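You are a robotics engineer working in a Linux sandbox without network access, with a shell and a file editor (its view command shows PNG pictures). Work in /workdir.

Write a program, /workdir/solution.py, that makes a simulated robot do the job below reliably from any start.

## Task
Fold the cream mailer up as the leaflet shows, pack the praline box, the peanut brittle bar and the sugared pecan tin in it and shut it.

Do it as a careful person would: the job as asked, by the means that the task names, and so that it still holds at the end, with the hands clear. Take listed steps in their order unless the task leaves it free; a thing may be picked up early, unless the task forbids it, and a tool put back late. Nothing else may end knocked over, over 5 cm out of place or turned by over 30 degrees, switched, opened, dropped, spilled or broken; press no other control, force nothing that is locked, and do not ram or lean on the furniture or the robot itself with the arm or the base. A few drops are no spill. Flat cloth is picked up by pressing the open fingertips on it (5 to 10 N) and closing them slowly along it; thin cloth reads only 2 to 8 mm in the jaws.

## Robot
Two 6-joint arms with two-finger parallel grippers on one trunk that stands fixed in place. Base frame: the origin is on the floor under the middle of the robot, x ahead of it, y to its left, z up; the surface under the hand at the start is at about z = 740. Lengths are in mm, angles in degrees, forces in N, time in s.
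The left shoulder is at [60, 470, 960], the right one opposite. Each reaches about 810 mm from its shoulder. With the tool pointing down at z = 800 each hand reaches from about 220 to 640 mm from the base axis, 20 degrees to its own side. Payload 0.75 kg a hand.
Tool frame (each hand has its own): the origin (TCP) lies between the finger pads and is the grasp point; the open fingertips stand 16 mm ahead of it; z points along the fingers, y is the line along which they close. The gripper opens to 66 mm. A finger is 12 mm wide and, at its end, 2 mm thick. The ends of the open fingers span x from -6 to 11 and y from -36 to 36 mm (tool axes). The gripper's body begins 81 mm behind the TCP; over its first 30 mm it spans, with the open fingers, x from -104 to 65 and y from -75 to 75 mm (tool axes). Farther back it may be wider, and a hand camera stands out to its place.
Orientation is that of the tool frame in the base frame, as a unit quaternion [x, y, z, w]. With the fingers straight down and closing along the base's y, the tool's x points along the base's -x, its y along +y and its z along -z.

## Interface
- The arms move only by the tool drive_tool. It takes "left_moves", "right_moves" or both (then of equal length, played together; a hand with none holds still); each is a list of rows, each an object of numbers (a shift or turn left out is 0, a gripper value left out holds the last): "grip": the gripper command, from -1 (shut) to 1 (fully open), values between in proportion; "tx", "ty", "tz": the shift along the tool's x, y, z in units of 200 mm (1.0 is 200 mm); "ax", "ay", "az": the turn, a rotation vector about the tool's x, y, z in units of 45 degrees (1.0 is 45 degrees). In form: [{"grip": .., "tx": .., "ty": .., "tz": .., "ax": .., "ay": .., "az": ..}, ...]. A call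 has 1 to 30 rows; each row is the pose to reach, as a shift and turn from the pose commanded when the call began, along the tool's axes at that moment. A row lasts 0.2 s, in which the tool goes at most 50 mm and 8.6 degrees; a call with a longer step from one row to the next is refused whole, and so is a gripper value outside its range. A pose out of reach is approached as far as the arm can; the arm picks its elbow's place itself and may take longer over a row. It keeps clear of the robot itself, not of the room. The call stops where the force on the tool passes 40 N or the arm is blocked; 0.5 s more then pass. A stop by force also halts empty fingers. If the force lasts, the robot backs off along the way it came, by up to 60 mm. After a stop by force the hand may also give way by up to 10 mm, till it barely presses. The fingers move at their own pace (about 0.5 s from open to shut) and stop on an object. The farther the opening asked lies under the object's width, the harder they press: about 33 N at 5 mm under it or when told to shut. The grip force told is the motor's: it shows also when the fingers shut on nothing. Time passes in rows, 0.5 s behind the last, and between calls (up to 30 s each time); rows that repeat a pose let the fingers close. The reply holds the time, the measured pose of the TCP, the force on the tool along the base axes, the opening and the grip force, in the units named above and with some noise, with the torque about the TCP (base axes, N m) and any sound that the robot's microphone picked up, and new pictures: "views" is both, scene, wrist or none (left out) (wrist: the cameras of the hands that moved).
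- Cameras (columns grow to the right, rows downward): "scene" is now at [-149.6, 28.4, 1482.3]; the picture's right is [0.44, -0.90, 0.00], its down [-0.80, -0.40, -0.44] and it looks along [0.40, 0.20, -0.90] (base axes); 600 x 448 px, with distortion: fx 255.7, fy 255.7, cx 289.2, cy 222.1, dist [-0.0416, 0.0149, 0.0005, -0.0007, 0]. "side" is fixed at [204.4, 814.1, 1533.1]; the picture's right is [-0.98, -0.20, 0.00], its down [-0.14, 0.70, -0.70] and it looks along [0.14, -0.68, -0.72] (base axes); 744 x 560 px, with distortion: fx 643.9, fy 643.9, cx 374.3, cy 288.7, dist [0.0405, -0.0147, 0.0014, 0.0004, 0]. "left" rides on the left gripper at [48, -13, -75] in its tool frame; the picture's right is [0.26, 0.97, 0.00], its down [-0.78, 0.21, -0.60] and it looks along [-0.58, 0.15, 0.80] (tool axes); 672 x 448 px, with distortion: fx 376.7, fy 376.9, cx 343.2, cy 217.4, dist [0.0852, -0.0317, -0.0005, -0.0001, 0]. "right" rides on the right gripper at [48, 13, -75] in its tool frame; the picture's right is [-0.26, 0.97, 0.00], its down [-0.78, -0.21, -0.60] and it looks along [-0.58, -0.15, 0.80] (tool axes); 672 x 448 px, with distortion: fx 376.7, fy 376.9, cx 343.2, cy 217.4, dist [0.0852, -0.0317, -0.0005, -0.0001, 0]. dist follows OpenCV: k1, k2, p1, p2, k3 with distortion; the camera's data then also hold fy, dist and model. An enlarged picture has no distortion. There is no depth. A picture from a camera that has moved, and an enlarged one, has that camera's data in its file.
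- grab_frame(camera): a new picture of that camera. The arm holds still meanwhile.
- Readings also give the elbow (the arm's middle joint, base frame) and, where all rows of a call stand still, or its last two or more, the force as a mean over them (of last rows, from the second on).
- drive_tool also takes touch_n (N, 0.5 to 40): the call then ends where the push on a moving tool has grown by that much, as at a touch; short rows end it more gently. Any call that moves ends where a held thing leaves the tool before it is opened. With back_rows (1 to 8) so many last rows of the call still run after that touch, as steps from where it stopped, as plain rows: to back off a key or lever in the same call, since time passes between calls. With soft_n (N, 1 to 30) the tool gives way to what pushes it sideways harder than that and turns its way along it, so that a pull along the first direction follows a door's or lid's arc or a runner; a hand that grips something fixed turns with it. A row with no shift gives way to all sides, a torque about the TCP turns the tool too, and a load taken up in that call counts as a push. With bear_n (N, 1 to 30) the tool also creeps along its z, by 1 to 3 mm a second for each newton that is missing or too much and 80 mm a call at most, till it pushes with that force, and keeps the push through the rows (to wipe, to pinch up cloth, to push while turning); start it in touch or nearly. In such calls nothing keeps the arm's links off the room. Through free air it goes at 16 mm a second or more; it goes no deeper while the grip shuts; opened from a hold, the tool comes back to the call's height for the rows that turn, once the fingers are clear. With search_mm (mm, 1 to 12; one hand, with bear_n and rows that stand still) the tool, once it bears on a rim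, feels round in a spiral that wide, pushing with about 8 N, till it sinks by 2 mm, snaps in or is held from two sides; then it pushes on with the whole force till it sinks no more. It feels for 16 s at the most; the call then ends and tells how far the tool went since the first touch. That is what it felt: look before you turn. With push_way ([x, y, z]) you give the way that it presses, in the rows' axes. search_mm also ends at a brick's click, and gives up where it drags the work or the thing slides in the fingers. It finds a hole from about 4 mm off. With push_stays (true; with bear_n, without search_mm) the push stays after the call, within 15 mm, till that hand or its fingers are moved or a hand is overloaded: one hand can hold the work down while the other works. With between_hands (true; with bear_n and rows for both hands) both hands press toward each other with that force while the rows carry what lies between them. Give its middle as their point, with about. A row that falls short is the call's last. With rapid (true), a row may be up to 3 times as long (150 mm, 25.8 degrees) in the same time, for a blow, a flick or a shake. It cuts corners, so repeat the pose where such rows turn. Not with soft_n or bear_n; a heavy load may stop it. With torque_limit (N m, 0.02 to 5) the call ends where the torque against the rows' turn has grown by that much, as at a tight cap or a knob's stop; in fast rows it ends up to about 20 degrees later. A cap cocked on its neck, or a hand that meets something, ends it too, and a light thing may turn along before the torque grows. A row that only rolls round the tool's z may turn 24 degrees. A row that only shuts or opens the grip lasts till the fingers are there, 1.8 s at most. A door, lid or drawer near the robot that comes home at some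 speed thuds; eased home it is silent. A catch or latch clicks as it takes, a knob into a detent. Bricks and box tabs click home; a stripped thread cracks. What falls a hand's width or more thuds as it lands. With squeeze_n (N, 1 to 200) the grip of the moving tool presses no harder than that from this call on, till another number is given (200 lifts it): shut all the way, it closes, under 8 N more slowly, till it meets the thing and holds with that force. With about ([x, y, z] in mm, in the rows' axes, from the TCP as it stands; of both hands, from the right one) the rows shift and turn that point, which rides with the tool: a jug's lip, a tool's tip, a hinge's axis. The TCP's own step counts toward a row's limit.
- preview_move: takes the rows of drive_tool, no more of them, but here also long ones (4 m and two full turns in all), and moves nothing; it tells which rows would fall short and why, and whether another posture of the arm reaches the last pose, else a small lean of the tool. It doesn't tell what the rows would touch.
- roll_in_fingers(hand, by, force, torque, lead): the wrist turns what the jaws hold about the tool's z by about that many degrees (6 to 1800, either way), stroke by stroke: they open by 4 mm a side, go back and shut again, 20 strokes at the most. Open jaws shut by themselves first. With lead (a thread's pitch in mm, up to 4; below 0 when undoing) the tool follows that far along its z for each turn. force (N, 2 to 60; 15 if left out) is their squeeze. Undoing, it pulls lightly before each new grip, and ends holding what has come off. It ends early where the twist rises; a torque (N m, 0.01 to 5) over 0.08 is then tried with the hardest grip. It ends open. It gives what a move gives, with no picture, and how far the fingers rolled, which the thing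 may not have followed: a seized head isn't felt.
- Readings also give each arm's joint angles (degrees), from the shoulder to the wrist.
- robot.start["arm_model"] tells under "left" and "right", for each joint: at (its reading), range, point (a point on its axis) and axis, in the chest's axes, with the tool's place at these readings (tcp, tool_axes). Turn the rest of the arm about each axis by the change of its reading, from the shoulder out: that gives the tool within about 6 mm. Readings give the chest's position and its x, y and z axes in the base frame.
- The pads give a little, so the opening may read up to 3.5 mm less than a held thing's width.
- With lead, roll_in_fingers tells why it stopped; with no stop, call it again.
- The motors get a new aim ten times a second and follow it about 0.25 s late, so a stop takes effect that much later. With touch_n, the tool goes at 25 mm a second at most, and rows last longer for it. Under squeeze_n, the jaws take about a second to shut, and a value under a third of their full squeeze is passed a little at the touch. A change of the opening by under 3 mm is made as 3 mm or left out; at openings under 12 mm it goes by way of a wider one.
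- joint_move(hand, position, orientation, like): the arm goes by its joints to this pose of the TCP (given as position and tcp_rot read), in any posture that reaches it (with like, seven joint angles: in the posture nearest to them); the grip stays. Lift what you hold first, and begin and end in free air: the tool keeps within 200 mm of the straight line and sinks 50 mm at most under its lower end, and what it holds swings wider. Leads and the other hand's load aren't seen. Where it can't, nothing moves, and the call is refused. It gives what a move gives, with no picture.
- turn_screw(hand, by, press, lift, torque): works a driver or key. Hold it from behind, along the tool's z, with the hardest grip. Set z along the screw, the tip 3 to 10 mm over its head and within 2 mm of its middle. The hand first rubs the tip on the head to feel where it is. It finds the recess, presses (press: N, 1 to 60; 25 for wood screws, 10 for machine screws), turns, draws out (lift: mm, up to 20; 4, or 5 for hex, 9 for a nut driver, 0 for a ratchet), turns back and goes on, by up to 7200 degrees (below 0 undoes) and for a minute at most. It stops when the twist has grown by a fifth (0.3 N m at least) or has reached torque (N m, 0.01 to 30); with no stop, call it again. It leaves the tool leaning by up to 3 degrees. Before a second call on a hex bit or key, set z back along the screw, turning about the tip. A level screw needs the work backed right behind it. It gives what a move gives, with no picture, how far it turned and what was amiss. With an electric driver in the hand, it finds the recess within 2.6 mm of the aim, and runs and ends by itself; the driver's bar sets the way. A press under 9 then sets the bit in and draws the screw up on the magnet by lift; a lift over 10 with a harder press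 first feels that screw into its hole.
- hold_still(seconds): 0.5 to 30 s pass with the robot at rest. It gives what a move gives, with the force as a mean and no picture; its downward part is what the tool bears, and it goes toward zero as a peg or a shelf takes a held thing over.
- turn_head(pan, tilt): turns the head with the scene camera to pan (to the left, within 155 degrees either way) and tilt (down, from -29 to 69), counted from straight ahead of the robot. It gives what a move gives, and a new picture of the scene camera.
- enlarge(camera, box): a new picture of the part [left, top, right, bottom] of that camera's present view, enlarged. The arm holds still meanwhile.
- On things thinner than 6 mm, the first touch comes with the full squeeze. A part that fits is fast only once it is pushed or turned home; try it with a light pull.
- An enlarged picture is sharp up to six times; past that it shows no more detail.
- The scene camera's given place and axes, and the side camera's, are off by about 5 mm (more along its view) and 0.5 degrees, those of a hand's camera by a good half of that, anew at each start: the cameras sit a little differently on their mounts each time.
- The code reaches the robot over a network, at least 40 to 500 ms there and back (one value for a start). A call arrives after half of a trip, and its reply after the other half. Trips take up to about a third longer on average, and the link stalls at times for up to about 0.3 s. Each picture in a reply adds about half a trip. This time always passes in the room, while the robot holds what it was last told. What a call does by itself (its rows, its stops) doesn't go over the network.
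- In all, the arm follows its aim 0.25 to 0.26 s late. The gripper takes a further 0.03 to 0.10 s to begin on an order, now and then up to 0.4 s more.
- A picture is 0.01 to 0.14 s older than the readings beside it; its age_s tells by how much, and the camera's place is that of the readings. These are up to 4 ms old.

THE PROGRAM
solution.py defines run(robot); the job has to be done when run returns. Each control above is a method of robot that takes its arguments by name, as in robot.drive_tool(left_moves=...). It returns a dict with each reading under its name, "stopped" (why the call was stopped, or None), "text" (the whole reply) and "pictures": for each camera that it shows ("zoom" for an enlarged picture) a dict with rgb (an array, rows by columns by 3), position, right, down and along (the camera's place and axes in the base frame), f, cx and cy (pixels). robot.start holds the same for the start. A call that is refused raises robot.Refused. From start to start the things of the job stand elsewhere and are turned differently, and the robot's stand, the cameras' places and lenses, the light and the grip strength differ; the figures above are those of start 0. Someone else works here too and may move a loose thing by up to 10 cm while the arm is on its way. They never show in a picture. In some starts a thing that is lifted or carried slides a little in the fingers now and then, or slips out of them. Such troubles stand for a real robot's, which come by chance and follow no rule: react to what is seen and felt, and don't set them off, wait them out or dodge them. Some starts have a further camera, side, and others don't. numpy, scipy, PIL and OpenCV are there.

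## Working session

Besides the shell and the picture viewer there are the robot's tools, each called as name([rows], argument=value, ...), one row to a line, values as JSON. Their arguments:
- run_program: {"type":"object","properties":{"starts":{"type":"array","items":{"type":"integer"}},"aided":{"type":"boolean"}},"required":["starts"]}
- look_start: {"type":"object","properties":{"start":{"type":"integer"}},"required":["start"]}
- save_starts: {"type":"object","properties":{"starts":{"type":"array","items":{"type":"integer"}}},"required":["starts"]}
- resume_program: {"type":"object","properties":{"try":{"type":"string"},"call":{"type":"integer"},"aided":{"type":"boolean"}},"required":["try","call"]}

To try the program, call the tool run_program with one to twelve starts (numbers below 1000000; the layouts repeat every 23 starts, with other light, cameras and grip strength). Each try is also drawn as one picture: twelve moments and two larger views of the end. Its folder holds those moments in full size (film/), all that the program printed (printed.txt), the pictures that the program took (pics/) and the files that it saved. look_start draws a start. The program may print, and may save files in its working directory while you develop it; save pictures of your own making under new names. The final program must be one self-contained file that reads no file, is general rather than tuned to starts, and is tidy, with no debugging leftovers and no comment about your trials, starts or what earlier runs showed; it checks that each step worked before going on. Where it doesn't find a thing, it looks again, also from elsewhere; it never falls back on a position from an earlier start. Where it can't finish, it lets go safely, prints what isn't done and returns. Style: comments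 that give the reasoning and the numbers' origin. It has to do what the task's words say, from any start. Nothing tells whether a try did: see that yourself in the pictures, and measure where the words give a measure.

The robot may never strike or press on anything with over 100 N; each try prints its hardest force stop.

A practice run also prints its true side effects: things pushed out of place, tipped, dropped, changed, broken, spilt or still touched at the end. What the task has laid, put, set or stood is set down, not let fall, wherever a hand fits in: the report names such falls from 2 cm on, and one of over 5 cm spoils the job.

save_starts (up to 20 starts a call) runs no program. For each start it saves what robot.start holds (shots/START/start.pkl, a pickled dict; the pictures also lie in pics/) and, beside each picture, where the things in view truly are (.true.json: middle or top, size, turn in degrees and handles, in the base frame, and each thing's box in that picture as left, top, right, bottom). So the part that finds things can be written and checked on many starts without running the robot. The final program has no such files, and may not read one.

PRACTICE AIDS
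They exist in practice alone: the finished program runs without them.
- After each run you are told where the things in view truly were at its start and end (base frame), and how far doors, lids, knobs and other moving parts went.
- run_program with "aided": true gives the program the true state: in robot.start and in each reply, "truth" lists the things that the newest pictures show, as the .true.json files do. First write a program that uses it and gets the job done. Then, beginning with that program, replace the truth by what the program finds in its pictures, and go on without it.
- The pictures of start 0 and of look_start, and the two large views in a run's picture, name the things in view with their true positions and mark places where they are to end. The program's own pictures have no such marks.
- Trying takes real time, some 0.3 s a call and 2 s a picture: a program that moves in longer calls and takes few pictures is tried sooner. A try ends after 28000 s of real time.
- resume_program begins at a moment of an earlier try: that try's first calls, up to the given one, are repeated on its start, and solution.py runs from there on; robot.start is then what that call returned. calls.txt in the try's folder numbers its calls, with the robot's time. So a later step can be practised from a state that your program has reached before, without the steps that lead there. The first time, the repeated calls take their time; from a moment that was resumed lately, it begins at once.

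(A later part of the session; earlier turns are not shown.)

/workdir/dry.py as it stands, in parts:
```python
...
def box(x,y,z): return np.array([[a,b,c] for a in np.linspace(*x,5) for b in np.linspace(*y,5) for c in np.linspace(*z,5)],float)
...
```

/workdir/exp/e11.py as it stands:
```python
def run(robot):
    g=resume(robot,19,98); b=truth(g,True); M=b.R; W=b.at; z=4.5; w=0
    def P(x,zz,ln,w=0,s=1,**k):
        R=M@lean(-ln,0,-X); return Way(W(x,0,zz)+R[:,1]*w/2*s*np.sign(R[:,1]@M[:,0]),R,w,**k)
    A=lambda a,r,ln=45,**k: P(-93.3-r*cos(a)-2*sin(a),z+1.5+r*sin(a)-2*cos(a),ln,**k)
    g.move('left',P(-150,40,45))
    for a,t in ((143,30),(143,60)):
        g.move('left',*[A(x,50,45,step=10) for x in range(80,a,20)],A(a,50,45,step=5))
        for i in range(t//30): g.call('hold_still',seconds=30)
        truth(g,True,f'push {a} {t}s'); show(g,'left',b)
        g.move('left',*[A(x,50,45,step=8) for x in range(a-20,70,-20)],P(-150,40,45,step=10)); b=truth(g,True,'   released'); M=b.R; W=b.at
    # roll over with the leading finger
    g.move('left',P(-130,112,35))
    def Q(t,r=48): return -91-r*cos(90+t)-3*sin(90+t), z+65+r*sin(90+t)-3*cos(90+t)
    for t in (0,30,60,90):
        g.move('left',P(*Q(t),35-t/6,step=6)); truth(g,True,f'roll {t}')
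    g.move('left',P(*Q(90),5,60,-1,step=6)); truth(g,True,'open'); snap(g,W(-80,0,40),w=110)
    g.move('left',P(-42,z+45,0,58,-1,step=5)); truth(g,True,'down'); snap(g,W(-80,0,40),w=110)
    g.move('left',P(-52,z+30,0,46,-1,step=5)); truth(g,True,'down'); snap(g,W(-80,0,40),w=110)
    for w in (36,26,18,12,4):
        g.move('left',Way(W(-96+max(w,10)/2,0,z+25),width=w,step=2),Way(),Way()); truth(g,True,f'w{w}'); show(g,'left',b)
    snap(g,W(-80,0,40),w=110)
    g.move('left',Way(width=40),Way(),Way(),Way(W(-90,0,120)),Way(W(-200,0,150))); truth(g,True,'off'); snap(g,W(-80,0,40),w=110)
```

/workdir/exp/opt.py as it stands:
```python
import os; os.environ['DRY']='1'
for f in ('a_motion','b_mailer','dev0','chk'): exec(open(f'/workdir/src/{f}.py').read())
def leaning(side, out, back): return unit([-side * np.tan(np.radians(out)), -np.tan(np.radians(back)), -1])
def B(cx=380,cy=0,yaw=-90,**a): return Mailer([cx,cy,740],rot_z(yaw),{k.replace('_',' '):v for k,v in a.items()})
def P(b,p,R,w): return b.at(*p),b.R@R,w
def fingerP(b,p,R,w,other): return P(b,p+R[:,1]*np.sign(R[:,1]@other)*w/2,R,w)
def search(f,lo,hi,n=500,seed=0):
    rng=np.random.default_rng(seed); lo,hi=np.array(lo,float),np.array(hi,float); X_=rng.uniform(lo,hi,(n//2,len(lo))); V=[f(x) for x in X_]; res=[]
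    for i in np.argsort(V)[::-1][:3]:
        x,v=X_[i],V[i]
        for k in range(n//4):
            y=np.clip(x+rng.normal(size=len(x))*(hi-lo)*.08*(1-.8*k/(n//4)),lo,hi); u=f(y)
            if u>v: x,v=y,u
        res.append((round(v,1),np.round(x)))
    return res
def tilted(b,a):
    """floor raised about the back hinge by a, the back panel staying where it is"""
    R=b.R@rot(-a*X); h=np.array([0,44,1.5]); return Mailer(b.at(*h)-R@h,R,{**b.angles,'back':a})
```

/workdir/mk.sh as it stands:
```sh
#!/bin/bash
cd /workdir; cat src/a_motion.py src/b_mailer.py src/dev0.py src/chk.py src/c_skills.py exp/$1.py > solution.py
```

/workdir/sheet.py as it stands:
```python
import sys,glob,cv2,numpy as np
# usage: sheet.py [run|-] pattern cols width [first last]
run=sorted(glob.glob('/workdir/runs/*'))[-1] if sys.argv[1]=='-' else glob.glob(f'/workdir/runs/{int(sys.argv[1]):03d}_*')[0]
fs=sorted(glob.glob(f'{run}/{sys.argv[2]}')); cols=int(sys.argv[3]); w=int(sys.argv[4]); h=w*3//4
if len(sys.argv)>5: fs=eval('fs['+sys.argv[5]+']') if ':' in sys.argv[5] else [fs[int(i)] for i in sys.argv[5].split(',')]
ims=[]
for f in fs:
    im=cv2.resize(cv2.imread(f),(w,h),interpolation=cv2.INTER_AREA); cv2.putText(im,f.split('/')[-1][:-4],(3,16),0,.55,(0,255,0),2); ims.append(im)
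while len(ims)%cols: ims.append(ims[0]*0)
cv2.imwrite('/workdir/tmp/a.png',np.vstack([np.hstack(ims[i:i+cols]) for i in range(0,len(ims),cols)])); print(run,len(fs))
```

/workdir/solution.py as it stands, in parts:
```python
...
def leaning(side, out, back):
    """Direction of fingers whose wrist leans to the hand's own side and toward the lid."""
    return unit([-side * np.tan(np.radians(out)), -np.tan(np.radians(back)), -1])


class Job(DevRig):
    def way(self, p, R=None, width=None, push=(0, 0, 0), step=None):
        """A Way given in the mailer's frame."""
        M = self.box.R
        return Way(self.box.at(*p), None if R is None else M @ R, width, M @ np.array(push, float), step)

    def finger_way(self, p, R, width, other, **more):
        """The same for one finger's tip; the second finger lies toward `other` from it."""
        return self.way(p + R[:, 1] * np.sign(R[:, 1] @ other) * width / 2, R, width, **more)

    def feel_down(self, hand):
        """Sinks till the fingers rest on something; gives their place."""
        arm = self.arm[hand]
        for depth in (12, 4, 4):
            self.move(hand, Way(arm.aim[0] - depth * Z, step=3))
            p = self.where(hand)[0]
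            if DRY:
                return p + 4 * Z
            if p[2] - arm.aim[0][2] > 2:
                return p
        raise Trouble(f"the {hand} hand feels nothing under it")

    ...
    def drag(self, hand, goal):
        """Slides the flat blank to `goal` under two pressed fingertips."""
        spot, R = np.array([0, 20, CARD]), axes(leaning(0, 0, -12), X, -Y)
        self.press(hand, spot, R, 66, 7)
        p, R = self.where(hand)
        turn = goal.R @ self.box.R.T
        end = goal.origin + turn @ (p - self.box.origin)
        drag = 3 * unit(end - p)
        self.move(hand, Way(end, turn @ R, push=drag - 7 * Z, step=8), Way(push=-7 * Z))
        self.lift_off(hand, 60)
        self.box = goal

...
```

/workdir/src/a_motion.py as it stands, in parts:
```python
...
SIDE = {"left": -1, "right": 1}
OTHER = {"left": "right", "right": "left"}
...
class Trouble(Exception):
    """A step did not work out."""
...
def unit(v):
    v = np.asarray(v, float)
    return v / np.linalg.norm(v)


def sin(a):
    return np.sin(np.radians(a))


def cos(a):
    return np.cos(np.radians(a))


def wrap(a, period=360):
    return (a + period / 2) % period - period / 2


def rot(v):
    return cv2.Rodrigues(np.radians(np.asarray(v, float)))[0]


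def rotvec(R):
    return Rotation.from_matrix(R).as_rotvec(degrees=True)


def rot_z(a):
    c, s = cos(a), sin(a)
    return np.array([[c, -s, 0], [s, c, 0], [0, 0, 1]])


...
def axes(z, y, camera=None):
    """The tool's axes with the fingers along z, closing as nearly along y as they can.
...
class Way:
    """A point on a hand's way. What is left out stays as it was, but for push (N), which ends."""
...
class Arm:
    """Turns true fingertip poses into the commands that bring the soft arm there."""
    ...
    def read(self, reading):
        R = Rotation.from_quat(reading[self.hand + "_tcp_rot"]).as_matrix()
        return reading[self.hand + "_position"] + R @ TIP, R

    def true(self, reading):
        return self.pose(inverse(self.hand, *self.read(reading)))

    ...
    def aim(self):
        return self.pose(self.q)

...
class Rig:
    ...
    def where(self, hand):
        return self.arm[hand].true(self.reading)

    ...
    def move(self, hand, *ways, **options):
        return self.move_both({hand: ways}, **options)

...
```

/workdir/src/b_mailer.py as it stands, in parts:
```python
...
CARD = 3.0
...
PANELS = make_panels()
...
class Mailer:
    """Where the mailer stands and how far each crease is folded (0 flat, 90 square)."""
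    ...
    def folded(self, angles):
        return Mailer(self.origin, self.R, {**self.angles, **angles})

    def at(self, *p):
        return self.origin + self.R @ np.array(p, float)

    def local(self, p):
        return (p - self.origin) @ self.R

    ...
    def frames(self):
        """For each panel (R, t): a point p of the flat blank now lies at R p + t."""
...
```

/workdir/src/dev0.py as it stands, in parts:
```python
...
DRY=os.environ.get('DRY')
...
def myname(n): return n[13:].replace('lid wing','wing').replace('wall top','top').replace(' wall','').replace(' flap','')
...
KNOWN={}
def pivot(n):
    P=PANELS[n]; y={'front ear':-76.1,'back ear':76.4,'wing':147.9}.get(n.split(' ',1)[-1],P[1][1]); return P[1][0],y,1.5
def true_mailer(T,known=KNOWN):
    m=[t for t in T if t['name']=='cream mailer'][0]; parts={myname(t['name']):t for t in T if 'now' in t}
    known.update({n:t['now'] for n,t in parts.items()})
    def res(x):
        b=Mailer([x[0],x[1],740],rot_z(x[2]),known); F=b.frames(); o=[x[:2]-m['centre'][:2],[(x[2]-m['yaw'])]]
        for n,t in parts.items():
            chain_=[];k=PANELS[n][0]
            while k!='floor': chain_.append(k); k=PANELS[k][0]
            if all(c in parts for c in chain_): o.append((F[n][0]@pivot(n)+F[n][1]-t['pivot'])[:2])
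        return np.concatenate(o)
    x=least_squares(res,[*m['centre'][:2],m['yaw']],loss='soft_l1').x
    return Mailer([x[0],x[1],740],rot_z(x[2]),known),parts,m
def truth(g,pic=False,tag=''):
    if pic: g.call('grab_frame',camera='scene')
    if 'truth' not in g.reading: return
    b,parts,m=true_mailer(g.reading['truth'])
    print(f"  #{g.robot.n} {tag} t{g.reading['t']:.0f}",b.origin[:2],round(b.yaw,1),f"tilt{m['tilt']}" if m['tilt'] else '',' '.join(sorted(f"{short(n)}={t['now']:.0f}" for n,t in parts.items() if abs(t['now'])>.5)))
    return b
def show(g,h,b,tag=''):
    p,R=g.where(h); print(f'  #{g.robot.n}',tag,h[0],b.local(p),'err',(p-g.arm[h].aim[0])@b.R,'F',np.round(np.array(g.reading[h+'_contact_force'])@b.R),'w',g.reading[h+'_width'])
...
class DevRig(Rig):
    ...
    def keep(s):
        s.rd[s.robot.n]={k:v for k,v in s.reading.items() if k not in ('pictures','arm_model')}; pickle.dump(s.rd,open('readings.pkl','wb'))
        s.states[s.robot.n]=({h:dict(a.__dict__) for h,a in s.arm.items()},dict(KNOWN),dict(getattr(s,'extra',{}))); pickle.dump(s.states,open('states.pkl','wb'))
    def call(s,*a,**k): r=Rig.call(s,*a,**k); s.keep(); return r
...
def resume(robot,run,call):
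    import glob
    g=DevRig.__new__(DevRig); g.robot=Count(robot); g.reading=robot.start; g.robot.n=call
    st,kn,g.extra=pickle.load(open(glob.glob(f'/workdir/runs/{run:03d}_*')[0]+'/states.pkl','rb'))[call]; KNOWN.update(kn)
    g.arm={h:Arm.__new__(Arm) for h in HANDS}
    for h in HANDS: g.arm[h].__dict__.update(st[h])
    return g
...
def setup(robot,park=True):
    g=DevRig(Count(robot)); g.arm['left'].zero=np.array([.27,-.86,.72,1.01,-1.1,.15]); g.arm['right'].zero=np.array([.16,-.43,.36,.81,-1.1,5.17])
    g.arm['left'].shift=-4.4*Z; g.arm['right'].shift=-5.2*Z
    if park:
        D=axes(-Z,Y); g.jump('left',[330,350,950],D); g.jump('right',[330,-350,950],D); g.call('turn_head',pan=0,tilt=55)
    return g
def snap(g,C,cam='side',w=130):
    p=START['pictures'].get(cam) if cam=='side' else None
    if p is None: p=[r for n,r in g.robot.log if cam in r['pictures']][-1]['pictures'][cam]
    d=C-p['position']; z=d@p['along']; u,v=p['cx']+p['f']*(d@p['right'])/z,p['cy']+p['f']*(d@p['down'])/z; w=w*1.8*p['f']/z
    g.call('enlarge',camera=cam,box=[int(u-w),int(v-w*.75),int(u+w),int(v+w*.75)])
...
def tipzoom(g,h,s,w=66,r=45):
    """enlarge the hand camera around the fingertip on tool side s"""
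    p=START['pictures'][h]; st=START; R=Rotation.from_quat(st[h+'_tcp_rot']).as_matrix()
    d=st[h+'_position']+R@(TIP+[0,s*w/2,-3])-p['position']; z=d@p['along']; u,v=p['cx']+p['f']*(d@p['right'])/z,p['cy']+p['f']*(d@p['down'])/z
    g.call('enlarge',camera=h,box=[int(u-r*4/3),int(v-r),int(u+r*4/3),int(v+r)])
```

```bash
cd /workdir; python3 - <<'E'
s=open('src/dev0.py').read()
a=s.index('def true_mailer'); b=s.index('def truth(')
s=s[:a]+'''def true_mailer(T,known=KNOWN):
    ms=[t for t in T if t['name']=='cream mailer']; parts={myname(t['name']):t for t in T if 'now' in t}
    known.update({n:t['now'] for n,t in parts.items()})
    if not ms: return None,parts,None
    m=ms[0]
    mk=lambda x:Mailer(x[:3],rot_z(x[3])@rot([x[4],x[5],0]),known)
    def res(x):
        b=mk(x); F=b.frames(); o=[b.at(0,0,1.5)-m['centre'],[wrap(x[3]-m['yaw']),np.hypot(x[4],x[5])-m['tilt']]]
        for n,t in parts.items():
            chain_=[];k=PANELS[n][0]
            while k!='floor': chain_.append(k); k=PANELS[k][0]
            if all(c in parts for c in chain_): o+=[F[n][0]@pivot(n)+F[n][1]-t['pivot'],60*(F[n][0]@PANELS[n][2]-t['axis'])]
        return np.concatenate(o)
    x=least_squares(res,[*m['centre'],m['yaw'],-m['tilt']-.01,0.01],loss='soft_l1').x
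    if m['tilt']<.6 and abs(x[2]-740)<1.5: x[2]=740; x[4:]=0
    return mk(x),parts,m
'''+s[b:]
s=s.replace("b,parts,m=true_mailer(g.reading['truth'])\n","b,parts,m=true_mailer(g.reading['truth'])\n    if b is None: print('  no mailer',tag); return g.box\n")
open('src/dev0.py','w').write(s)
E
cat > src/c_skills.py <<'E'


def leaning(side, out, back):
    """Direction of fingers whose wrist leans to the hand's own side and toward the lid."""
    return unit([-side * np.tan(np.radians(out)), -np.tan(np.radians(back)), -1])


class Job(DevRig):

    def way(self, p, R=None, width=None, push=(0, 0, 0), step=None):
        """A Way given in the mailer's frame."""
        M = self.box.R
        return Way(self.box.at(*p), None if R is None else M @ R, width, M @ np.array(push, float), step)

    def finger_way(self, p, R, width, other, **more):
        """The same for one finger's tip; the second finger lies toward `other` from it."""
        return self.way(p + R[:, 1] * np.sign(R[:, 1] @ other) * width / 2, R, width, **more)

    def feel_down(self, hand):
        """Sinks till the fingers rest on something; gives their place."""
        arm = self.arm[hand]
        for depth in (12, 4, 4):
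            self.move(hand, Way(arm.aim[0] - depth * Z, step=3))
            p = self.where(hand)[0]
            if DRY:
                return p + 4 * Z
            if p[2] - arm.aim[0][2] > 2:
                return p
        raise Trouble(f"the {hand} hand feels nothing under it")

    def press(self, hand, force):
        self.move(hand, Way(self.feel_down(hand), push=-force * Z))

    def hold(self, hand, x, y, R, force=22, width=0, above=120):
        self.move(hand, self.way([x, y, above], R, width), self.way([x, y, CARD + 8]))
        self.press(hand, force)

    def lift_off(self, hand, height):
        p = self.where(hand)[0]
        self.move(hand, Way(p + 2 * Z), Way(p + height * Z))

    def drag(self, hand, goal):
        """Slides the flat blank to `goal` under two pressed fingertips."""
        self.hold(hand, 0, 20, axes(leaning(0, 0, -12), X, -Y), 6, 66)
        p, R = self.where(hand)
        turn = goal.R @ self.box.R.T
        end = goal.origin + turn @ (p - self.box.origin)
        drag = 4 * unit(end - p)
        self.move(hand, Way(end, turn @ R, push=drag - 6 * Z, step=8), Way(push=-6 * Z))
        self.lift_off(hand, 60)
        self.box = goal

    def scoop(self, hand, hinge, inward, length, camera, angle):
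        """Lifts a flat panel's edge with one finger, to `angle` about the crease through `hinge`.

        Gives the function for the finger's further way: tip(angle, radius).
        """
        R = axes(sin(15) * inward - cos(15) * Z, inward, camera)

        def tip(a, r, R=R, width=66, **more):
            return self.finger_way(hinge + r * (sin(a) * Z - cos(a) * inward), R, width, inward, **more)

        start = tip(0, length + 6)
        self.move(hand, Way(start.p + 90 * Z, start.R, 66), Way(start.p + 8 * Z))
        z = self.feel_down(hand)[2] - start.p[2]
        print('z', round(z, 1))
        self.arm[hand].shift[2] -= 0 if DRY else z
        self.move(hand, tip(0, length + 5, push=-2 * Z), tip(0, length, push=-2 * Z, step=2),
                  Way(push=self.box.R @ (8 * inward - 3 * Z)))
        self.near(hand, 'edge')
        ways = []
        for a in (1, 2, 4, 6, 9, 12, 16, 20, 25, 30, 35, 40, 50, 60, 70, 80, 90):
            if a <= angle:
                under = np.clip((a - 35) / 25, 0, 1)
                chord, across = cos(a) * inward - sin(a) * Z, sin(a) * inward + cos(a) * Z
                ways.append(tip(a, length - 14 * under, step=1.5 + a / 6,
                                push=8 * (1 - under) * chord + min(a / 15, 1, 22 / a) * 300 / length * across))
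        self.move(hand, *ways)
        return tip

    def bend_back(self, hand):
        s, holder = SIDE[hand], OTHER[hand]
        self.hold(holder, -s * 10, 60, axes(leaning(-s, 38, 22), X, -Y))
        self.look('held', False)
        tip = self.scoop(hand, np.array([s * 25, 44, 0]), Y, 150.3, -s * X, 70)
        self.look('up'); show(self, hand, self.box)
        self.call('hold_still', seconds=3)
        self.move(hand, *[tip(a, 136, step=12) for a in (60, 50, 40, 30)], tip(30, 165), tip(45, 200))
        self.lift_off(holder, 60)
        self.look('bent')

    def fold_front(self, hand):
        s, holder = SIDE[hand], OTHER[hand]
        tilt = self.box.angles['back']
        R = axes(leaning(-s, 35, 0), Y, s * X)
        arc = lambda a, over=0: [-s * 12, 44 - 58 * cos(a), CARD + 58 * sin(a) + over]
        self.move(holder, self.way(arc(tilt, 70), R, 0), *[self.way(arc(a), step=6) for a in np.linspace(tilt + 8, 8, 5)])
        self.press(holder, 22)
        self.look('floor down')
        tip = self.scoop(hand, np.array([s * 25, -44, 0]), Y, 62.3, -s * X, 70)
        self.look('up'); show(self, hand, self.box)
        self.move(hand, *[tip(a, 48, step=6) for a in (60, 45, 28)])
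        self.lift_off(holder, 12)
        self.move(holder, self.way([-s * 20, 30, CARD + 8]))
        self.press(holder, 20)
        self.look('moved')
        R = axes(leaning(s, 20, -15), Y, -s * X)
        self.move(hand, tip(45, 48, step=6), tip(60, 48, step=6), *[tip(a, 48, R, 40, step=6) for a in (75, 90, 105, 120, 132, 143)])
        self.look('over'); show(self, hand, self.box); self.near(hand, 'over', front=141, back=38)
        self.call('hold_still', seconds=10)
        snap(self, self.box.at(0, 0, 40), w=130)
        self.move(hand, *[tip(a, 48, R, 40, step=10) for a in (125, 105, 85, 70)], self.way([s * 60, -60, 120], R, 66))
        self.look('released')

    def expect(self, ok, what):
        if not ok and not DRY:
            raise Trouble(what)

    def near(self, hand, tag='', **angles):
        if DRY:
            a, o = self.arm[hand], self.arm[OTHER[hand]]
            print('near', tag, hand[0], near(hand, *a.aim, a.width, self.box.folded({k.replace('_', ' '): v for k, v in angles.items()}), (*o.aim, o.width)), file=sys.stderr)

    def look(self, tag='', pic=True):
        if not DRY or not hasattr(self, 'box'):
            b = truth(self, pic, tag)
            self.seen = b
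            if b.R[2, 2] > 0.9995:
                self.box = b
            else:       # raised about the back crease: where the floor will come down
                R = rot_z(b.yaw)
                self.box = Mailer(np.r_[(b.at(0, 44, 1.5) - R @ [0, 44, 1.5])[:2], 740], R, b.angles)
        self.extra = {'box': (self.box.origin, self.box.R, self.box.angles)}
        self.keep()


def begin(robot, run=None, call=None):
    g = resume(robot, run, call) if run else setup(robot)
    g.__class__ = Job
    if run:
        g.box = Mailer(*g.extra['box'])
    else:
        g.look(pic=False)
    return g
E
cat > exp/e15.py <<'E'
def run(robot):
    g=begin(robot)
    g.drag('right',Mailer([385,0,740],rot_z(-90))); g.look('dragged')
    g.bend_back('left')
    if DRY: g.box.angles['back']=38
    g.fold_front('left')
E
./mk.sh e15; python3 dry.py
```

```text
dry oknear edge l t+1/f 0, room 4
near edge l rail/other 2, cam/other -3, f-1/other -3, t+1/f 0, room 4
near over l t+1/f -6
```

```bash
cd /workdir; sed -i 's/np.array(\[s \* 25, -44, 0\])/np.array([s * 35, -44, 0])/; s/arc = lambda a, over=0: \[-s \* 12,/arc = lambda a, over=0: [-s * 25,/; s/R = axes(leaning(-s, 35, 0), Y, s \* X)/R = axes(leaning(-s, 38, 0), Y, s * X)/' src/c_skills.py; ./mk.sh e15; python3 dry.py
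```

```text
dry oknear edge l t+1/f 0, room 4
near edge l t+1/f 0, room 3
near over l t+1/f -6
```

run_program(starts=[4], aided=true)

```text
start 4: the program crashed; ended at 30 s after 28 calls; force stops 0; side effects: gift box back is still touched; picture: runs/025_start4/film.png
truly, at the start (base frame, mm): cream mailer middle [353.0, -24.0, 741.0], turned -94.0 degrees; praline box middle [559.0, 249.0, 748.0], turned 8.0 degrees; cream mailer inside top [357.0, -25.0, 743.0], turned -94.0 degrees; peanut brittle bar middle [391.0, -324.0, 748.0], turned 33.0 degrees; sugared pecan tin middle [629.0, -235.0, 748.0], turned 49.0 degrees; cream mailer right outer wall middle [345.0, -149.0, 741.0], turned to -0.0 degrees (shut 90.0, open 0.0); cream mailer right wall top middle [343.0, -184.0, 741.0], turned to -0.0 degrees (shut 90.0, open 0.0); cream mailer right front ear middle [273.0, -128.0, 741.0], turned to -0.0 degrees (shut 90.0, open 0.0); cream mailer right inner wall middle [341.0, -218.0, 741.0], turned to -0.0 degrees (shut 90.0, open 0.0); cream mailer right back ear middle [420.0, -138.0, 741.0], turned to 0.0 degrees (shut 90.0, open 0.0); cream mailer left front ear middle [287.0, 89.0, 741.0], turned to -0.0 degrees (shut 90.0, open 0.0); cream mailer front wall middle [278.0, -20.0, 741.0], turned to -0.0 degrees (shut 90.0, open 0.0); cream mailer left outer wall middle [361.0, 100.0, 741.0], turned to -0.0 degrees (shut 90.0, open 0.0); cream mailer left wall top middle [363.0, 135.0, 741.0], turned to -0.0 degrees (shut 90.0, open 0.0); cream mailer back wall middle [429.0, -29.0, 741.0], turned to -0.0 degrees (shut 90.0, open 0.0); cream mailer left inner wall middle [366.0, 169.0, 741.0], turned to -0.0 degrees (shut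 90.0, open 0.0)
truly, at the end (base frame, mm): cream mailer middle [379.0, -2.0, 742.0], turned -93.0 degrees; praline box middle [559.0, 249.0, 748.0], turned 8.0 degrees; cream mailer inside top [383.0, -3.0, 743.0], turned -93.0 degrees; peanut brittle bar middle [391.0, -324.0, 748.0], turned 33.0 degrees; sugared pecan tin middle [629.0, -235.0, 748.0], turned 49.0 degrees; cream mailer back wall middle [454.0, -6.0, 741.0], turned to -0.0 degrees (shut 90.0, open 0.0); cream mailer front wall middle [304.0, 2.0, 742.0], turned to 0.0 degrees (shut 90.0, open 0.0); cream mailer left front ear middle [311.0, 110.0, 742.0], turned to 0.0 degrees (shut 90.0, open 0.0); cream mailer lid middle [528.0, -10.0, 741.0], turned to 0.0 degrees (shut 90.0, open 0.0); cream mailer right back ear middle [447.0, -115.0, 742.0], turned to 0.0 degrees (shut 90.0, open 0.0); cream mailer right lid wing middle [522.0, -114.0, 742.0], turned to 0.0 degrees (shut 90.0, open 0.0); cream mailer right outer wall middle [372.0, -127.0, 742.0], turned to 0.0 degrees (shut 90.0, open 0.0); cream mailer left outer wall middle [385.0, 123.0, 742.0], turned to 0.0 degrees (shut 90.0, open 0.0); cream mailer left back ear middle [458.0, 103.0, 742.0], turned to 0.0 degrees (shut 90.0, open 0.0); cream mailer right front ear middle [299.0, -107.0, 742.0], turned to 0.0 degrees (shut 90.0, open 0.0); cream mailer left lid wing middle [532.0, 94.0, 742.0], turned to 0.0 degrees (shut 90.0, open 0.0)
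truly, parts that move: cream mailer right outer wall turns from 90 (shut) to 0 (open) degrees: -0 at the start, -0 to -0 on the way, 0 at the end; cream mailer right wall top turns from 90 (shut) to 0 (open) degrees: -0 at the start, -0 to -0 on the way, 0 at the end; cream mailer right front ear turns from 90 (shut) to 0 (open) degrees: -0 at the start, -0 to -0 on the way, 0 at the end; cream mailer right inner wall turns from 90 (shut) to 0 (open) degrees: -0 at the start, -0 to -0 on the way, -0 at the end; cream mailer right back ear turns from 90 (shut) to 0 (open) degrees: 0 at the start, 0 to 0 on the way, 0 at the end; cream mailer left front ear turns from 90 (shut) to 0 (open) degrees: -0 at the start, -0 to -0 on the way, 0 at the end; cream mailer front wall turns from 90 (shut) to 0 (open) degrees: -0 at the start, -0 to -0 on the way, 0 at the end; cream mailer left outer wall turns from 90 (shut) to 0 (open) degrees: -0 at the start, -0 to -0 on the way, 0 at the end
  #3  t5 [353.1 -24.1] -93.7  
  #14 dragged t14 [378.   -3.4] -93.0  
  #20 held t21 [378.9  -2.3] -93.0  
Traceback (most recent call last):
  File "solution.py", line 623, in run
    g.bend_back('left')
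    ~~~~~~~~~~~^^^^^^^^
  File "solution.py", line 560, in bend_back
    tip = self.scoop(hand, np.array([s * 25, 44, 0]), Y, 150.3, -s * X, 70)
  File "solution.py", line 540, in scoop
    z = self.feel_down(hand)[2] - start.p[2]
        ~~~~~~~~~~~~~~^^^^^^
  File "solution.py", line 504, in feel_down
    raise Trouble(f"the {hand} hand feels nothing under it")
<run_path>.Trouble: the left hand feels nothing under it
```

```bash
cd /workdir; cat > exp/trace.py <<'E'
import sys,glob
exec(open('/workdir/exp/opt.py').read())
run=sorted(glob.glob('/workdir/runs/*'))[-1] if sys.argv[1]=='-' else glob.glob(f'/workdir/runs/{int(sys.argv[1]):03d}_*')[0]
S=pickle.load(open(run+'/states.pkl','rb')); Rd=pickle.load(open(run+'/readings.pkl','rb')); h={'l':'left','r':'right'}[sys.argv[2]]
for n in sorted(S):
    if not int(sys.argv[3])<=n<=int(sys.argv[4]): continue
    a=Arm.__new__(Arm); a.__dict__.update(S[n][0][h]); r=Rd[n]; b=Mailer(*S[n][2]['box']) if 'box' in S[n][2] else B(0,0,0)
    p,R=a.true(r); print(n,f"t{r['t']:.0f}",b.local(p),'err',(p-a.aim[0])@b.R,np.round(rotvec(R@a.aim[1].T)@b.R),'F',np.round(np.array(r[h+'_contact_force'])@b.R),'w',r[h+'_width'],r['stopped'] or '')
E
python3 exp/trace.py - l 18 30
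```

```text
18 t20 [-352.   -67.1  210. ] err [-1.6 -0.8  0. ] [ 0. -0.  0.] F [ 2.  2. -1.] w 65.9 
20 t21 [-351.   -68.1  210. ] err [-1.7 -0.9  0. ] [ 0. -0.  0.] F [0. 2. 0.] w 65.9 
22 t26 [-26. -80.  17.] err [-1.   0.4  0.5] [ 0.  0. -0.] F [1. 2. 2.] w 65.9 
24 t28 [-26.5 -81.    3.1] err [-1.5 -0.6 -1.5] [-0.  0. -0.] F [-1.  0.  2.] w 65.9 
26 t29 [-26.5 -81.   -0.1] err [-1.5 -0.5 -0.7] [-0.  0. -0.] F [-2.  0.  2.] w 65.9 
28 t30 [-27.5 -81.8  -4.3] err [-2.5 -1.4 -0.9] [-0.  1. -0.] F [-2. -0.  2.] w 65.9 
```

```bash
cd /workdir; sed -i 's/385,0,740/408,0,740/' exp/e15.py; ./mk.sh e15; python3 dry.py
```

```text
Traceback (most recent call last):
  File "/workdir/dry.py", line 30, in <module>
    with contextlib.redirect_stdout(io.StringIO()): f(Fake(int(sys.argv[1]) if len(sys.argv)>1 else 4))
                                                    ~^^^^^^^^^^^^^^^^^^^^^^^^^^^^^^^^^^^^^^^^^^^^^^^^^^
  File "/workdir/solution.py", line 623, in run
    g.bend_back('left')
    ~~~~~~~~~~~^^^^^^^^
  File "/workdir/solution.py", line 558, in bend_back
    self.hold(holder, -s * 10, 60, axes(leaning(-s, 38, 22), X, -Y))
    ~~~~~~~~~^^^^^^^^^^^^^^^^^^^^^^^^^^^^^^^^^^^^^^^^^^^^^^^^^^^^^^^
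  File "/workdir/solution.py", line 511, in hold
    self.press(hand, force)
    ~~~~~~~~~~^^^^^^^^^^^^^
  File "/workdir/solution.py", line 507, in press
    self.move(hand, Way(self.feel_down(hand), push=-force * Z))
                        ~~~~~~~~~~~~~~^^^^^^
  File "/workdir/solution.py", line 498, in feel_down
    self.move(hand, Way(arm.aim[0] - depth * Z, step=3))
    ~~~~~~~~~^^^^^^^^^^^^^^^^^^^^^^^^^^^^^^^^^^^^^^^^^^^
  File "/workdir/solution.py", line 244, in move
    return self.move_both({hand: ways}, **options)
           ~~~~~~~~~~~~~~^^^^^^^^^^^^^^^^^^^^^^^^^
  File "/workdir/solution.py", line 247, in move_both
    plans = {hand: self.arm[hand].plan(way, step) for hand, way in ways.items()}
                   ~~~~~~~~~~~~~~~~~~~^^^^^^^^^^^
  File "/workdir/solution.py", line 199, in plan
    raise Trouble(f"the {self.hand} arm does not reach {np.round(p + t * shift)}, joints {np.round(new)}")
<run_path>.Trouble: the right arm does not reach [468. -10. 748.], joints [35. 68. 42. 43. 71. 21.]
```

run_program(starts=[4], aided=true)

```text
start 4: the program ran to its end; ended at 97 s after 74 calls; force stops 0; side effects: gift box is still touched; picture: runs/026_start4/film.png
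truly, at the start (base frame, mm): cream mailer middle [353.0, -24.0, 741.0], turned -94.0 degrees; praline box middle [559.0, 249.0, 748.0], turned 8.0 degrees; cream mailer inside top [357.0, -25.0, 743.0], turned -94.0 degrees; peanut brittle bar middle [391.0, -324.0, 748.0], turned 33.0 degrees; sugared pecan tin middle [629.0, -235.0, 748.0], turned 49.0 degrees; cream mailer right outer wall middle [345.0, -149.0, 741.0], turned to -0.0 degrees (shut 90.0, open 0.0); cream mailer right wall top middle [343.0, -184.0, 741.0], turned to -0.0 degrees (shut 90.0, open 0.0); cream mailer right front ear middle [273.0, -128.0, 741.0], turned to -0.0 degrees (shut 90.0, open 0.0); cream mailer right inner wall middle [341.0, -218.0, 741.0], turned to -0.0 degrees (shut 90.0, open 0.0); cream mailer right back ear middle [420.0, -138.0, 741.0], turned to 0.0 degrees (shut 90.0, open 0.0); cream mailer left front ear middle [287.0, 89.0, 741.0], turned to -0.0 degrees (shut 90.0, open 0.0); cream mailer front wall middle [278.0, -20.0, 741.0], turned to -0.0 degrees (shut 90.0, open 0.0); cream mailer left outer wall middle [361.0, 100.0, 741.0], turned to -0.0 degrees (shut 90.0, open 0.0); cream mailer left wall top middle [363.0, 135.0, 741.0], turned to -0.0 degrees (shut 90.0, open 0.0); cream mailer back wall middle [429.0, -29.0, 741.0], turned to -0.0 degrees (shut 90.0, open 0.0); cream mailer left inner wall middle [366.0, 169.0, 741.0], turned to -0.0 degrees (shut 90.0, open 0.0)
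truly, at the end (base frame, mm): cream mailer middle [398.0, -3.0, 741.0], turned -94.0 degrees; praline box middle [559.0, 249.0, 748.0], turned 8.0 degrees; cream mailer inside top [402.0, -4.0, 743.0], turned -94.0 degrees; peanut brittle bar middle [391.0, -324.0, 748.0], turned 33.0 degrees; sugared pecan tin middle [629.0, -235.0, 748.0], turned 49.0 degrees; cream mailer back wall middle [473.0, -9.0, 741.0], turned to 0.0 degrees (shut 90.0, open 0.0); cream mailer right back ear middle [463.0, -117.0, 742.0], turned to 0.0 degrees (shut 90.0, open 0.0); cream mailer right outer wall middle [388.0, -128.0, 742.0], turned to 0.1 degrees (shut 90.0, open 0.0); cream mailer front wall middle [323.0, 2.0, 742.0], turned to 0.7 degrees (shut 90.0, open 0.0); cream mailer lid middle [547.0, -15.0, 742.0], turned to 0.0 degrees (shut 90.0, open 0.0); cream mailer right wall top middle [386.0, -163.0, 742.0], turned to -0.0 degrees (shut 90.0, open 0.0); cream mailer right front ear middle [316.0, -106.0, 742.0], turned to 0.0 degrees (shut 90.0, open 0.0); cream mailer right lid wing middle [538.0, -119.0, 742.0], turned to 0.0 degrees (shut 90.0, open 0.0); cream mailer left front ear middle [332.0, 111.0, 742.0], turned to 0.0 degrees (shut 90.0, open 0.0); cream mailer left back ear middle [479.0, 100.0, 742.0], turned to 0.0 degrees (shut 90.0, open 0.0); cream mailer left outer wall middle [407.0, 121.0, 742.0], turned to 0.0 degrees (shut 90.0, open 0.0)
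truly, parts that move: cream mailer right outer wall turns from 90 (shut) to 0 (open) degrees: -0 at the start, -0 to 0.2 on the way, 0.1 at the end; cream mailer right wall top turns from 90 (shut) to 0 (open) degrees: -0 at the start, -0 to -0 on the way, -0 at the end; cream mailer right front ear turns from 90 (shut) to 0 (open) degrees: -0 at the start, -0 to -0 on the way, 0 at the end; cream mailer right inner wall turns from 90 (shut) to 0 (open) degrees: -0 at the start, -0 to -0 on the way, -0 at the end; cream mailer right back ear turns from 90 (shut) to 0 (open) degrees: 0 at the start, 0 to 0 on the way, 0 at the end; cream mailer left front ear turns from 90 (shut) to 0 (open) degrees: -0 at the start, -0 to -0 on the way, 0 at the end; cream mailer front wall turns from 90 (shut) to 0 (open) degrees: -0 at the start, -0.1 to 0.7 on the way, 0.7 at the end; cream mailer left outer wall turns from 90 (shut) to 0 (open) degrees: -0 at the start, -0 to 0.1 on the way, 0 at the end
  #3  t4 [353.1 -24.1] -93.7  
  #16 dragged t16 [394.3  -3.2] -93.5  
  #22 held t23 [394.5  -2.8] -93.4  
z -1.1
  #33 up t40 [395.1  -3.1] -93.4  
  #33  l [-25.7  31.3 139.1] err [-0.5  2.5  2.4] F [-8. -7. -0.] w 65.9
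  #39 bent t49 [395.1  -3.1] -93.4  
  #46 floor down t59 [395.7  -2.3] -93.4  
z -0.3
  #55 up t69 [397.   -3.1] -94.4  f=1
  #55  l [-36.7 -27.   55.8] err [-1.5  3.6  1.9] F [-6. -5.  1.] w 65.9
  #66 moved t77 [397.6  -3.1] -94.2  f=1
  #69 over t83 [397.6  -3.2] -94.2  f=1
  #69  l [-36.4  13.5  33.1] err [ 0.3 -0.3 -0.4] F [-4. -6.  2.] w 40.0
  #74 released t97 [397.6  -3.2] -94.3  f=1
```

```bash
cd /workdir; python3 exp/trace.py - l 23 33; python3 exp/trace.py - l 47 55;  python3 exp/trace.py 24 l 45 53
```

```text
24 t28 [-25.9 -80.   18.9] err [-0.9  0.5  0.9] [-0. -0.  0.] F [2. 1. 2.] w 65.9 
26 t29 [-25.8 -79.9   8.8] err [-0.8  0.5  2.9] [ 0. -0. -0.] F [ 0. -1.  7.] w 65.9 
28 t31 [-26.1 -75.3   8.9] err [-1.1 -0.9  0.1] [ 0.  0. -0.] F [-5. -8.  0.] w 65.9 
30 t38 [-32.4 -35.1  92.9] err [-7.4 12.2 -2.2] [1. 0. 1.] F [-0. -1. -3.] w 65.9 
32 t40 [-25.5  31.8 139.3] err [-0.5  2.5  2.4] [ 0. -0.  0.] F [-8. -7. -0.] w 65.9 
33 t40 [-25.7  31.3 139.3] err [-0.5  2.5  2.4] [ 0. -0.  0.] F [-8. -7. -0.] w 65.9 
48 t61 [-35.1 -80.6  17.5] err [-0.1 -0.2  0.7] [-0.  0.  0.] F [1. 1. 1.] w 65.9 
50 t62 [-34.8 -80.5   8.5] err [ 0.2 -0.   3.7] [0. 0. 0.] F [-2. -0. 10.] w 65.9 
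52 t64 [-34.6 -75.5   9. ] err [ 0.4 -1.   0.4] [-0.  0. -0.] F [-3. -5.  0.] w 65.9 
54 t69 [-36.4 -25.   55.8] err [-1.4  3.6  1.9] [ 0. -0.  0.] F [-6. -5.  1.] w 65.9 
55 t69 [-36.7 -27.   55.8] err [-1.5  3.6  1.9] [0. 0. 0.] F [-6. -5.  1.] w 65.9 
46 t42 [-25.9 -78.3  14.8] err [-0.9  0.2  1.6] [ 0.  0. -0.] F [-7. -4.  2.] w 65.9 
48 t43 [-25.5 -77.    5.2] err [-0.5  1.5  4.1] [ 0.  0. -0.] F [-10.  -7.   7.] w 65.9 
50 t45 [-25.3 -74.5   5.4] err [-0.3 -0.7  0.2] [ 0.  0. -0.] F [-3. -7. -0.] w 65.9 
51 t45 [-25.3 -74.5   5.4] err [-0.3 -0.7  0.2] [ 0.  0. -0.] F [-3. -7. -0.] w 65.9 
53 t46 [-25.3 -74.8   6.8] err [-0.6 -0.8 -0.6] [ 0.  0. -0.] F [ 0. -7. -4.] w 65.9 
```

```bash
cd /workdir; cat > exp/e16.py <<'E'
def run(robot):
    g=begin(robot,26,22); h='left'; s=-1
    R = axes(sin(15) * Y - cos(15) * Z, Y, X)
    tip = lambda angle, r, **more: g.finger_way(np.array([s * 25, 44 - r * cos(angle), r * sin(angle)]), R, 66, Y, **more)
    g.move(h,g.finger_way(np.array([s * 25, -112, 80]), R, 66, Y))
    for k,(pause,step) in enumerate(((1,1),(1,2.6),(0,1))):
        g.move(h,g.finger_way(np.array([s * 25, -112, 8]), R, 66, Y))
        z = g.feel_down(h)[2] - tip(0, 156).p[2]; g.arm[h].shift[2] -= z
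        g.move(h, tip(0, 155, push=-2 * Z), tip(0, 150.3, push=-2 * Z, step=2), Way(push=g.box.R@[0, 8, -3]))
        show(g,h,g.box); tipzoom(g,h,np.sign(R[1, 1]) * -1)
        W=[tip(a, 150.3, push=[0, 8, a*.1],step=step) for a in (1,2,4)]
        for w in ([[x] for x in W] if pause else [W]):
            g.move(h,*w); show(g,h,g.box); g.look('',False); tipzoom(g,h,np.sign(R[1, 1]) * -1)
        g.move(h,tip(4,158),g.finger_way(np.array([s * 25, -113, 12]), R, 66, Y))
E
./mk.sh e16
```

```text
(no output)
```

resume_program(try="026_start4", call=22, aided=true)

```text
start 4: the program ran to its end; ended at 57 s after 50 calls; force stops 0; side effects: gift box back is still touched; picture: runs/027_start4/film.png
truly, at the start (base frame, mm): cream mailer middle [353.0, -24.0, 741.0], turned -94.0 degrees; praline box middle [559.0, 249.0, 748.0], turned 8.0 degrees; cream mailer inside top [357.0, -25.0, 743.0], turned -94.0 degrees; peanut brittle bar middle [391.0, -324.0, 748.0], turned 33.0 degrees; sugared pecan tin middle [629.0, -235.0, 748.0], turned 49.0 degrees; cream mailer right outer wall middle [345.0, -149.0, 741.0], turned to -0.0 degrees (shut 90.0, open 0.0); cream mailer right wall top middle [343.0, -184.0, 741.0], turned to -0.0 degrees (shut 90.0, open 0.0); cream mailer right front ear middle [273.0, -128.0, 741.0], turned to -0.0 degrees (shut 90.0, open 0.0); cream mailer right inner wall middle [341.0, -218.0, 741.0], turned to -0.0 degrees (shut 90.0, open 0.0); cream mailer right back ear middle [420.0, -138.0, 741.0], turned to 0.0 degrees (shut 90.0, open 0.0); cream mailer left front ear middle [287.0, 89.0, 741.0], turned to -0.0 degrees (shut 90.0, open 0.0); cream mailer front wall middle [278.0, -20.0, 741.0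], turned to -0.0 degrees (shut 90.0, open 0.0); cream mailer left outer wall middle [361.0, 100.0, 741.0], turned to -0.0 degrees (shut 90.0, open 0.0); cream mailer left wall top middle [363.0, 135.0, 741.0], turned to -0.0 degrees (shut 90.0, open 0.0); cream mailer back wall middle [429.0, -29.0, 741.0], turned to -0.0 degrees (shut 90.0, open 0.0); cream mailer left inner wall middle [366.0, 169.0, 741.0], turned to -0.0 degrees (shut 90.0, open 0.0)
truly, at the end (base frame, mm): cream mailer middle [395.0, -3.0, 742.0], turned -94.0 degrees; praline box middle [559.0, 249.0, 748.0], turned 8.0 degrees; cream mailer inside top [399.0, -3.0, 743.0], turned -94.0 degrees; peanut brittle bar middle [391.0, -324.0, 748.0], turned 33.0 degrees; sugared pecan tin middle [629.0, -235.0, 748.0], turned 49.0 degrees; cream mailer back wall middle [471.0, -8.0, 741.0], turned to 0.1 degrees (shut 90.0, open 0.0); cream mailer front wall middle [320.0, 2.0, 742.0], turned to 1.3 degrees (shut 90.0, open 0.0); cream mailer lid middle [545.0, -12.0, 741.0], turned to 0.0 degrees (shut 90.0, open 0.0); cream mailer left front ear middle [329.0, 111.0, 742.0], turned to 0.0 degrees (shut 90.0, open 0.0); cream mailer right back ear middle [462.0, -116.0, 742.0], turned to 0.0 degrees (shut 90.0, open 0.0); cream mailer right lid wing middle [537.0, -116.0, 742.0], turned to 0.0 degrees (shut 90.0, open 0.0); cream mailer right outer wall middle [388.0, -127.0, 742.0], turned to 0.7 degrees (shut 90.0, open 0.0); cream mailer left outer wall middle [403.0, 122.0, 742.0], turned to 0.7 degrees (shut 90.0, open 0.0); cream mailer left back ear middle [476.0, 101.0, 742.0], turned to 0.0 degrees (shut 90.0, open 0.0); cream mailer right front ear middle [315.0, -107.0, 742.0], turned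 to 0.0 degrees (shut 90.0, open 0.0); cream mailer left lid wing middle [550.0, 92.0, 742.0], turned to 0.0 degrees (shut 90.0, open 0.0)
truly, parts that move: cream mailer right outer wall turns from 90 (shut) to 0 (open) degrees: -0 at the start, -0 to 0.7 on the way, 0.7 at the end; cream mailer right wall top turns from 90 (shut) to 0 (open) degrees: -0 at the start, -0 to -0 on the way, -0 at the end; cream mailer right front ear turns from 90 (shut) to 0 (open) degrees: -0 at the start, -0 to -0 on the way, 0 at the end; cream mailer right inner wall turns from 90 (shut) to 0 (open) degrees: -0 at the start, -0 to -0 on the way, -0 at the end; cream mailer right back ear turns from 90 (shut) to 0 (open) degrees: 0 at the start, 0 to 0 on the way, 0 at the end; cream mailer left front ear turns from 90 (shut) to 0 (open) degrees: -0 at the start, -0 to -0 on the way, 0 at the end; cream mailer front wall turns from 90 (shut) to 0 (open) degrees: -0 at the start, -0 to 1.3 on the way, 1.3 at the end; cream mailer left outer wall turns from 90 (shut) to 0 (open) degrees: -0 at the start, -0 to 0.7 on the way, 0.7 at the end
  #30  l [-25.7 -75.4   8.5] err [-0.7 -1.  -0.1] F [-5. -7.  1.] w 65.9
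  #33  l [-25.6 -75.3  10.2] err [-0.6 -0.9 -1. ] F [ 0. -6. -4.] w 65.9
  #33  t33 [394.6  -2.8] -93.5 tilt1 b=1
  #36  l [-25.4 -75.2  10.4] err [-0.4 -0.6 -2.1] F [ 3. -5. -4.] w 65.9
  #36  t35 [394.8  -2.8] -93.5 tilt1 b=1
  #39  l [-25.3 -75.6  15.5] err [-0.5 -0.8 -1.3] F [-1. -6. -4.] w 65.9
  #39  t37 [395.1  -2.8] -93.5 tilt3 b=3 f=1
  #48  l [-25.7 -75.4   8.5] err [-0.7 -1.  -0. ] F [-3. -6.  0.] w 65.9
  #51  l [-25.5 -75.4   9.7] err [-0.5 -1.  -1.5] F [-1. -6. -3.] w 65.9
  #51  t44 [395.1  -2.8] -93.5 tilt1 b=1 f=1 lo=1 ro=1
  #54  l [-25.4 -75.5  11. ] err [-0.5 -1.  -1.8] F [ 1. -4. -5.] w 65.9
  #54  t45 [395.1  -2.8] -93.5 tilt1 b=1 f=1 lo=1 ro=1
  #57  l [-25.4 -75.5  14.5] err [-0.5 -1.  -1.4] F [-1. -6. -4.] w 65.9
  #57  t47 [395.2  -2.9] -93.5 tilt4 b=4 f=1 lo=1 ro=1
  #66  l [-25.7 -75.4   8.6] err [-0.7 -0.9  0.1] F [-1. -6.  0.] w 65.9
  #69  l [-25.4 -75.1  17.9] err [-0.4 -1.  -1.1] F [-3. -6. -4.] w 65.9
  #69  t56 [395.3  -2.9] -93.5 tilt4 b=4 f=1 lo=1 ro=1
```

```bash
cd /workdir; python3 sheet.py - 'pics/*zoom.png' 4 320
```

```text
/workdir/runs/027_start4 10
```

View /workdir/tmp/a.png

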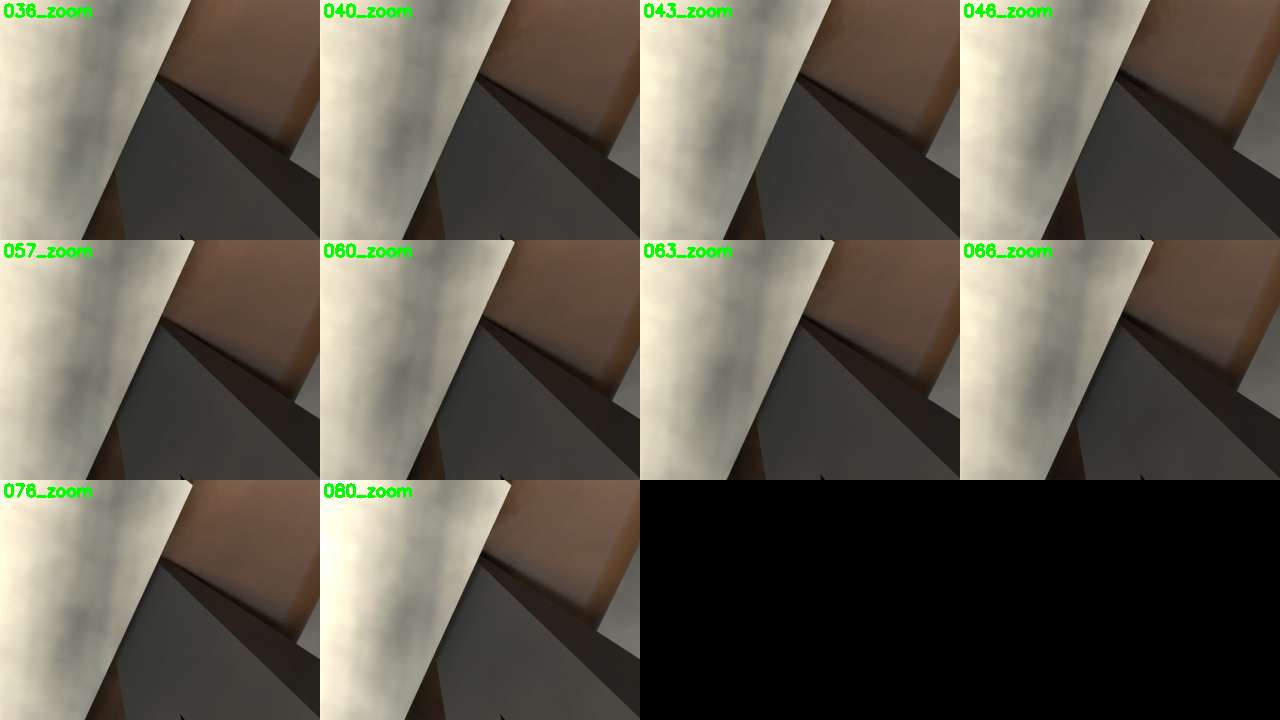

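```bash
cd /workdir; python3 - <<'E'
s=open('src/c_skills.py').read()
a=s.index("        self.move(hand, tip(0, length + 5, push=-2 * Z)"); b=s.index("        return tip\n")
s=s[:a]+'''
        def lift(*angles):
            for a in angles:
                under = np.clip((a - 35) / 25, 0, 1)
                chord, across = cos(a) * inward - sin(a) * Z, sin(a) * inward + cos(a) * Z
                yield tip(a, length - 14 * under, step=1.2 + a / 6,
                          push=9 * (1 - under) * chord + min(a / 15, 1, 22 / a) * 300 / length * across)

        nudge = np.degrees(7 / length)
        for again in (False, True):
            self.move(hand, tip(0, length + 4, push=-2 * Z, step=3), tip(0, length, push=-2 * Z, step=2),
                      Way(push=self.box.R @ (9 * inward - 3 * Z)))
            self.near(hand, 'edge')
            if not again:
                self.move(hand, *lift(nudge / 4, nudge / 2, nudge))
                self.look('nudge', False)
                self.move(hand, tip(nudge / 4, length, push=3 * inward, step=2), tip(nudge / 4, length + 5, step=3))
                self.look('gap', False)
        for part in ((1, 2, 4, 6, 9), (12, 16), (20, 25), (30, 35, 40), (50, 60, 70)):
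            self.move(hand, *lift(*part))
            self.look(part[-1], False); show(self, hand, self.box)
'''+s[b:]
s=s.replace("if b.R[2, 2] > 0.9995:\n                self.box = b","if b.R[2, 2] > 0.9995:\n                self.box = Mailer(np.r_[b.origin[:2], 740], rot_z(b.yaw), b.angles)")
s=s.replace("""        self.hold(holder, -s * 10, 60, axes(leaning(-s, 38, 22), X, -Y))
        self.look('held', False)
""","""        if self.robot.n < 20:
            self.hold(holder, -s * 10, 60, axes(leaning(-s, 38, 22), X, -Y))
        self.look('held', False)
""")
s=s.replace("self.look('up'); show(self, hand, self.box)\n        self.call('hold_still', seconds=3)","self.expect(self.box.angles['back'] > 50, 'lift')\n        self.call('hold_still', seconds=3)")
s=s.replace("self.look('up'); show(self, hand, self.box)\n","self.expect(self.box.angles['front'] > 50, 'lift')\n")
open('src/c_skills.py','w').write(s)
E
cat > exp/e15.py <<'E'
def run(robot):
    g=begin(robot,26,22)
    g.bend_back('left')
    g.fold_front('left')
E
./mk.sh e15
```

```text
(no output)
```

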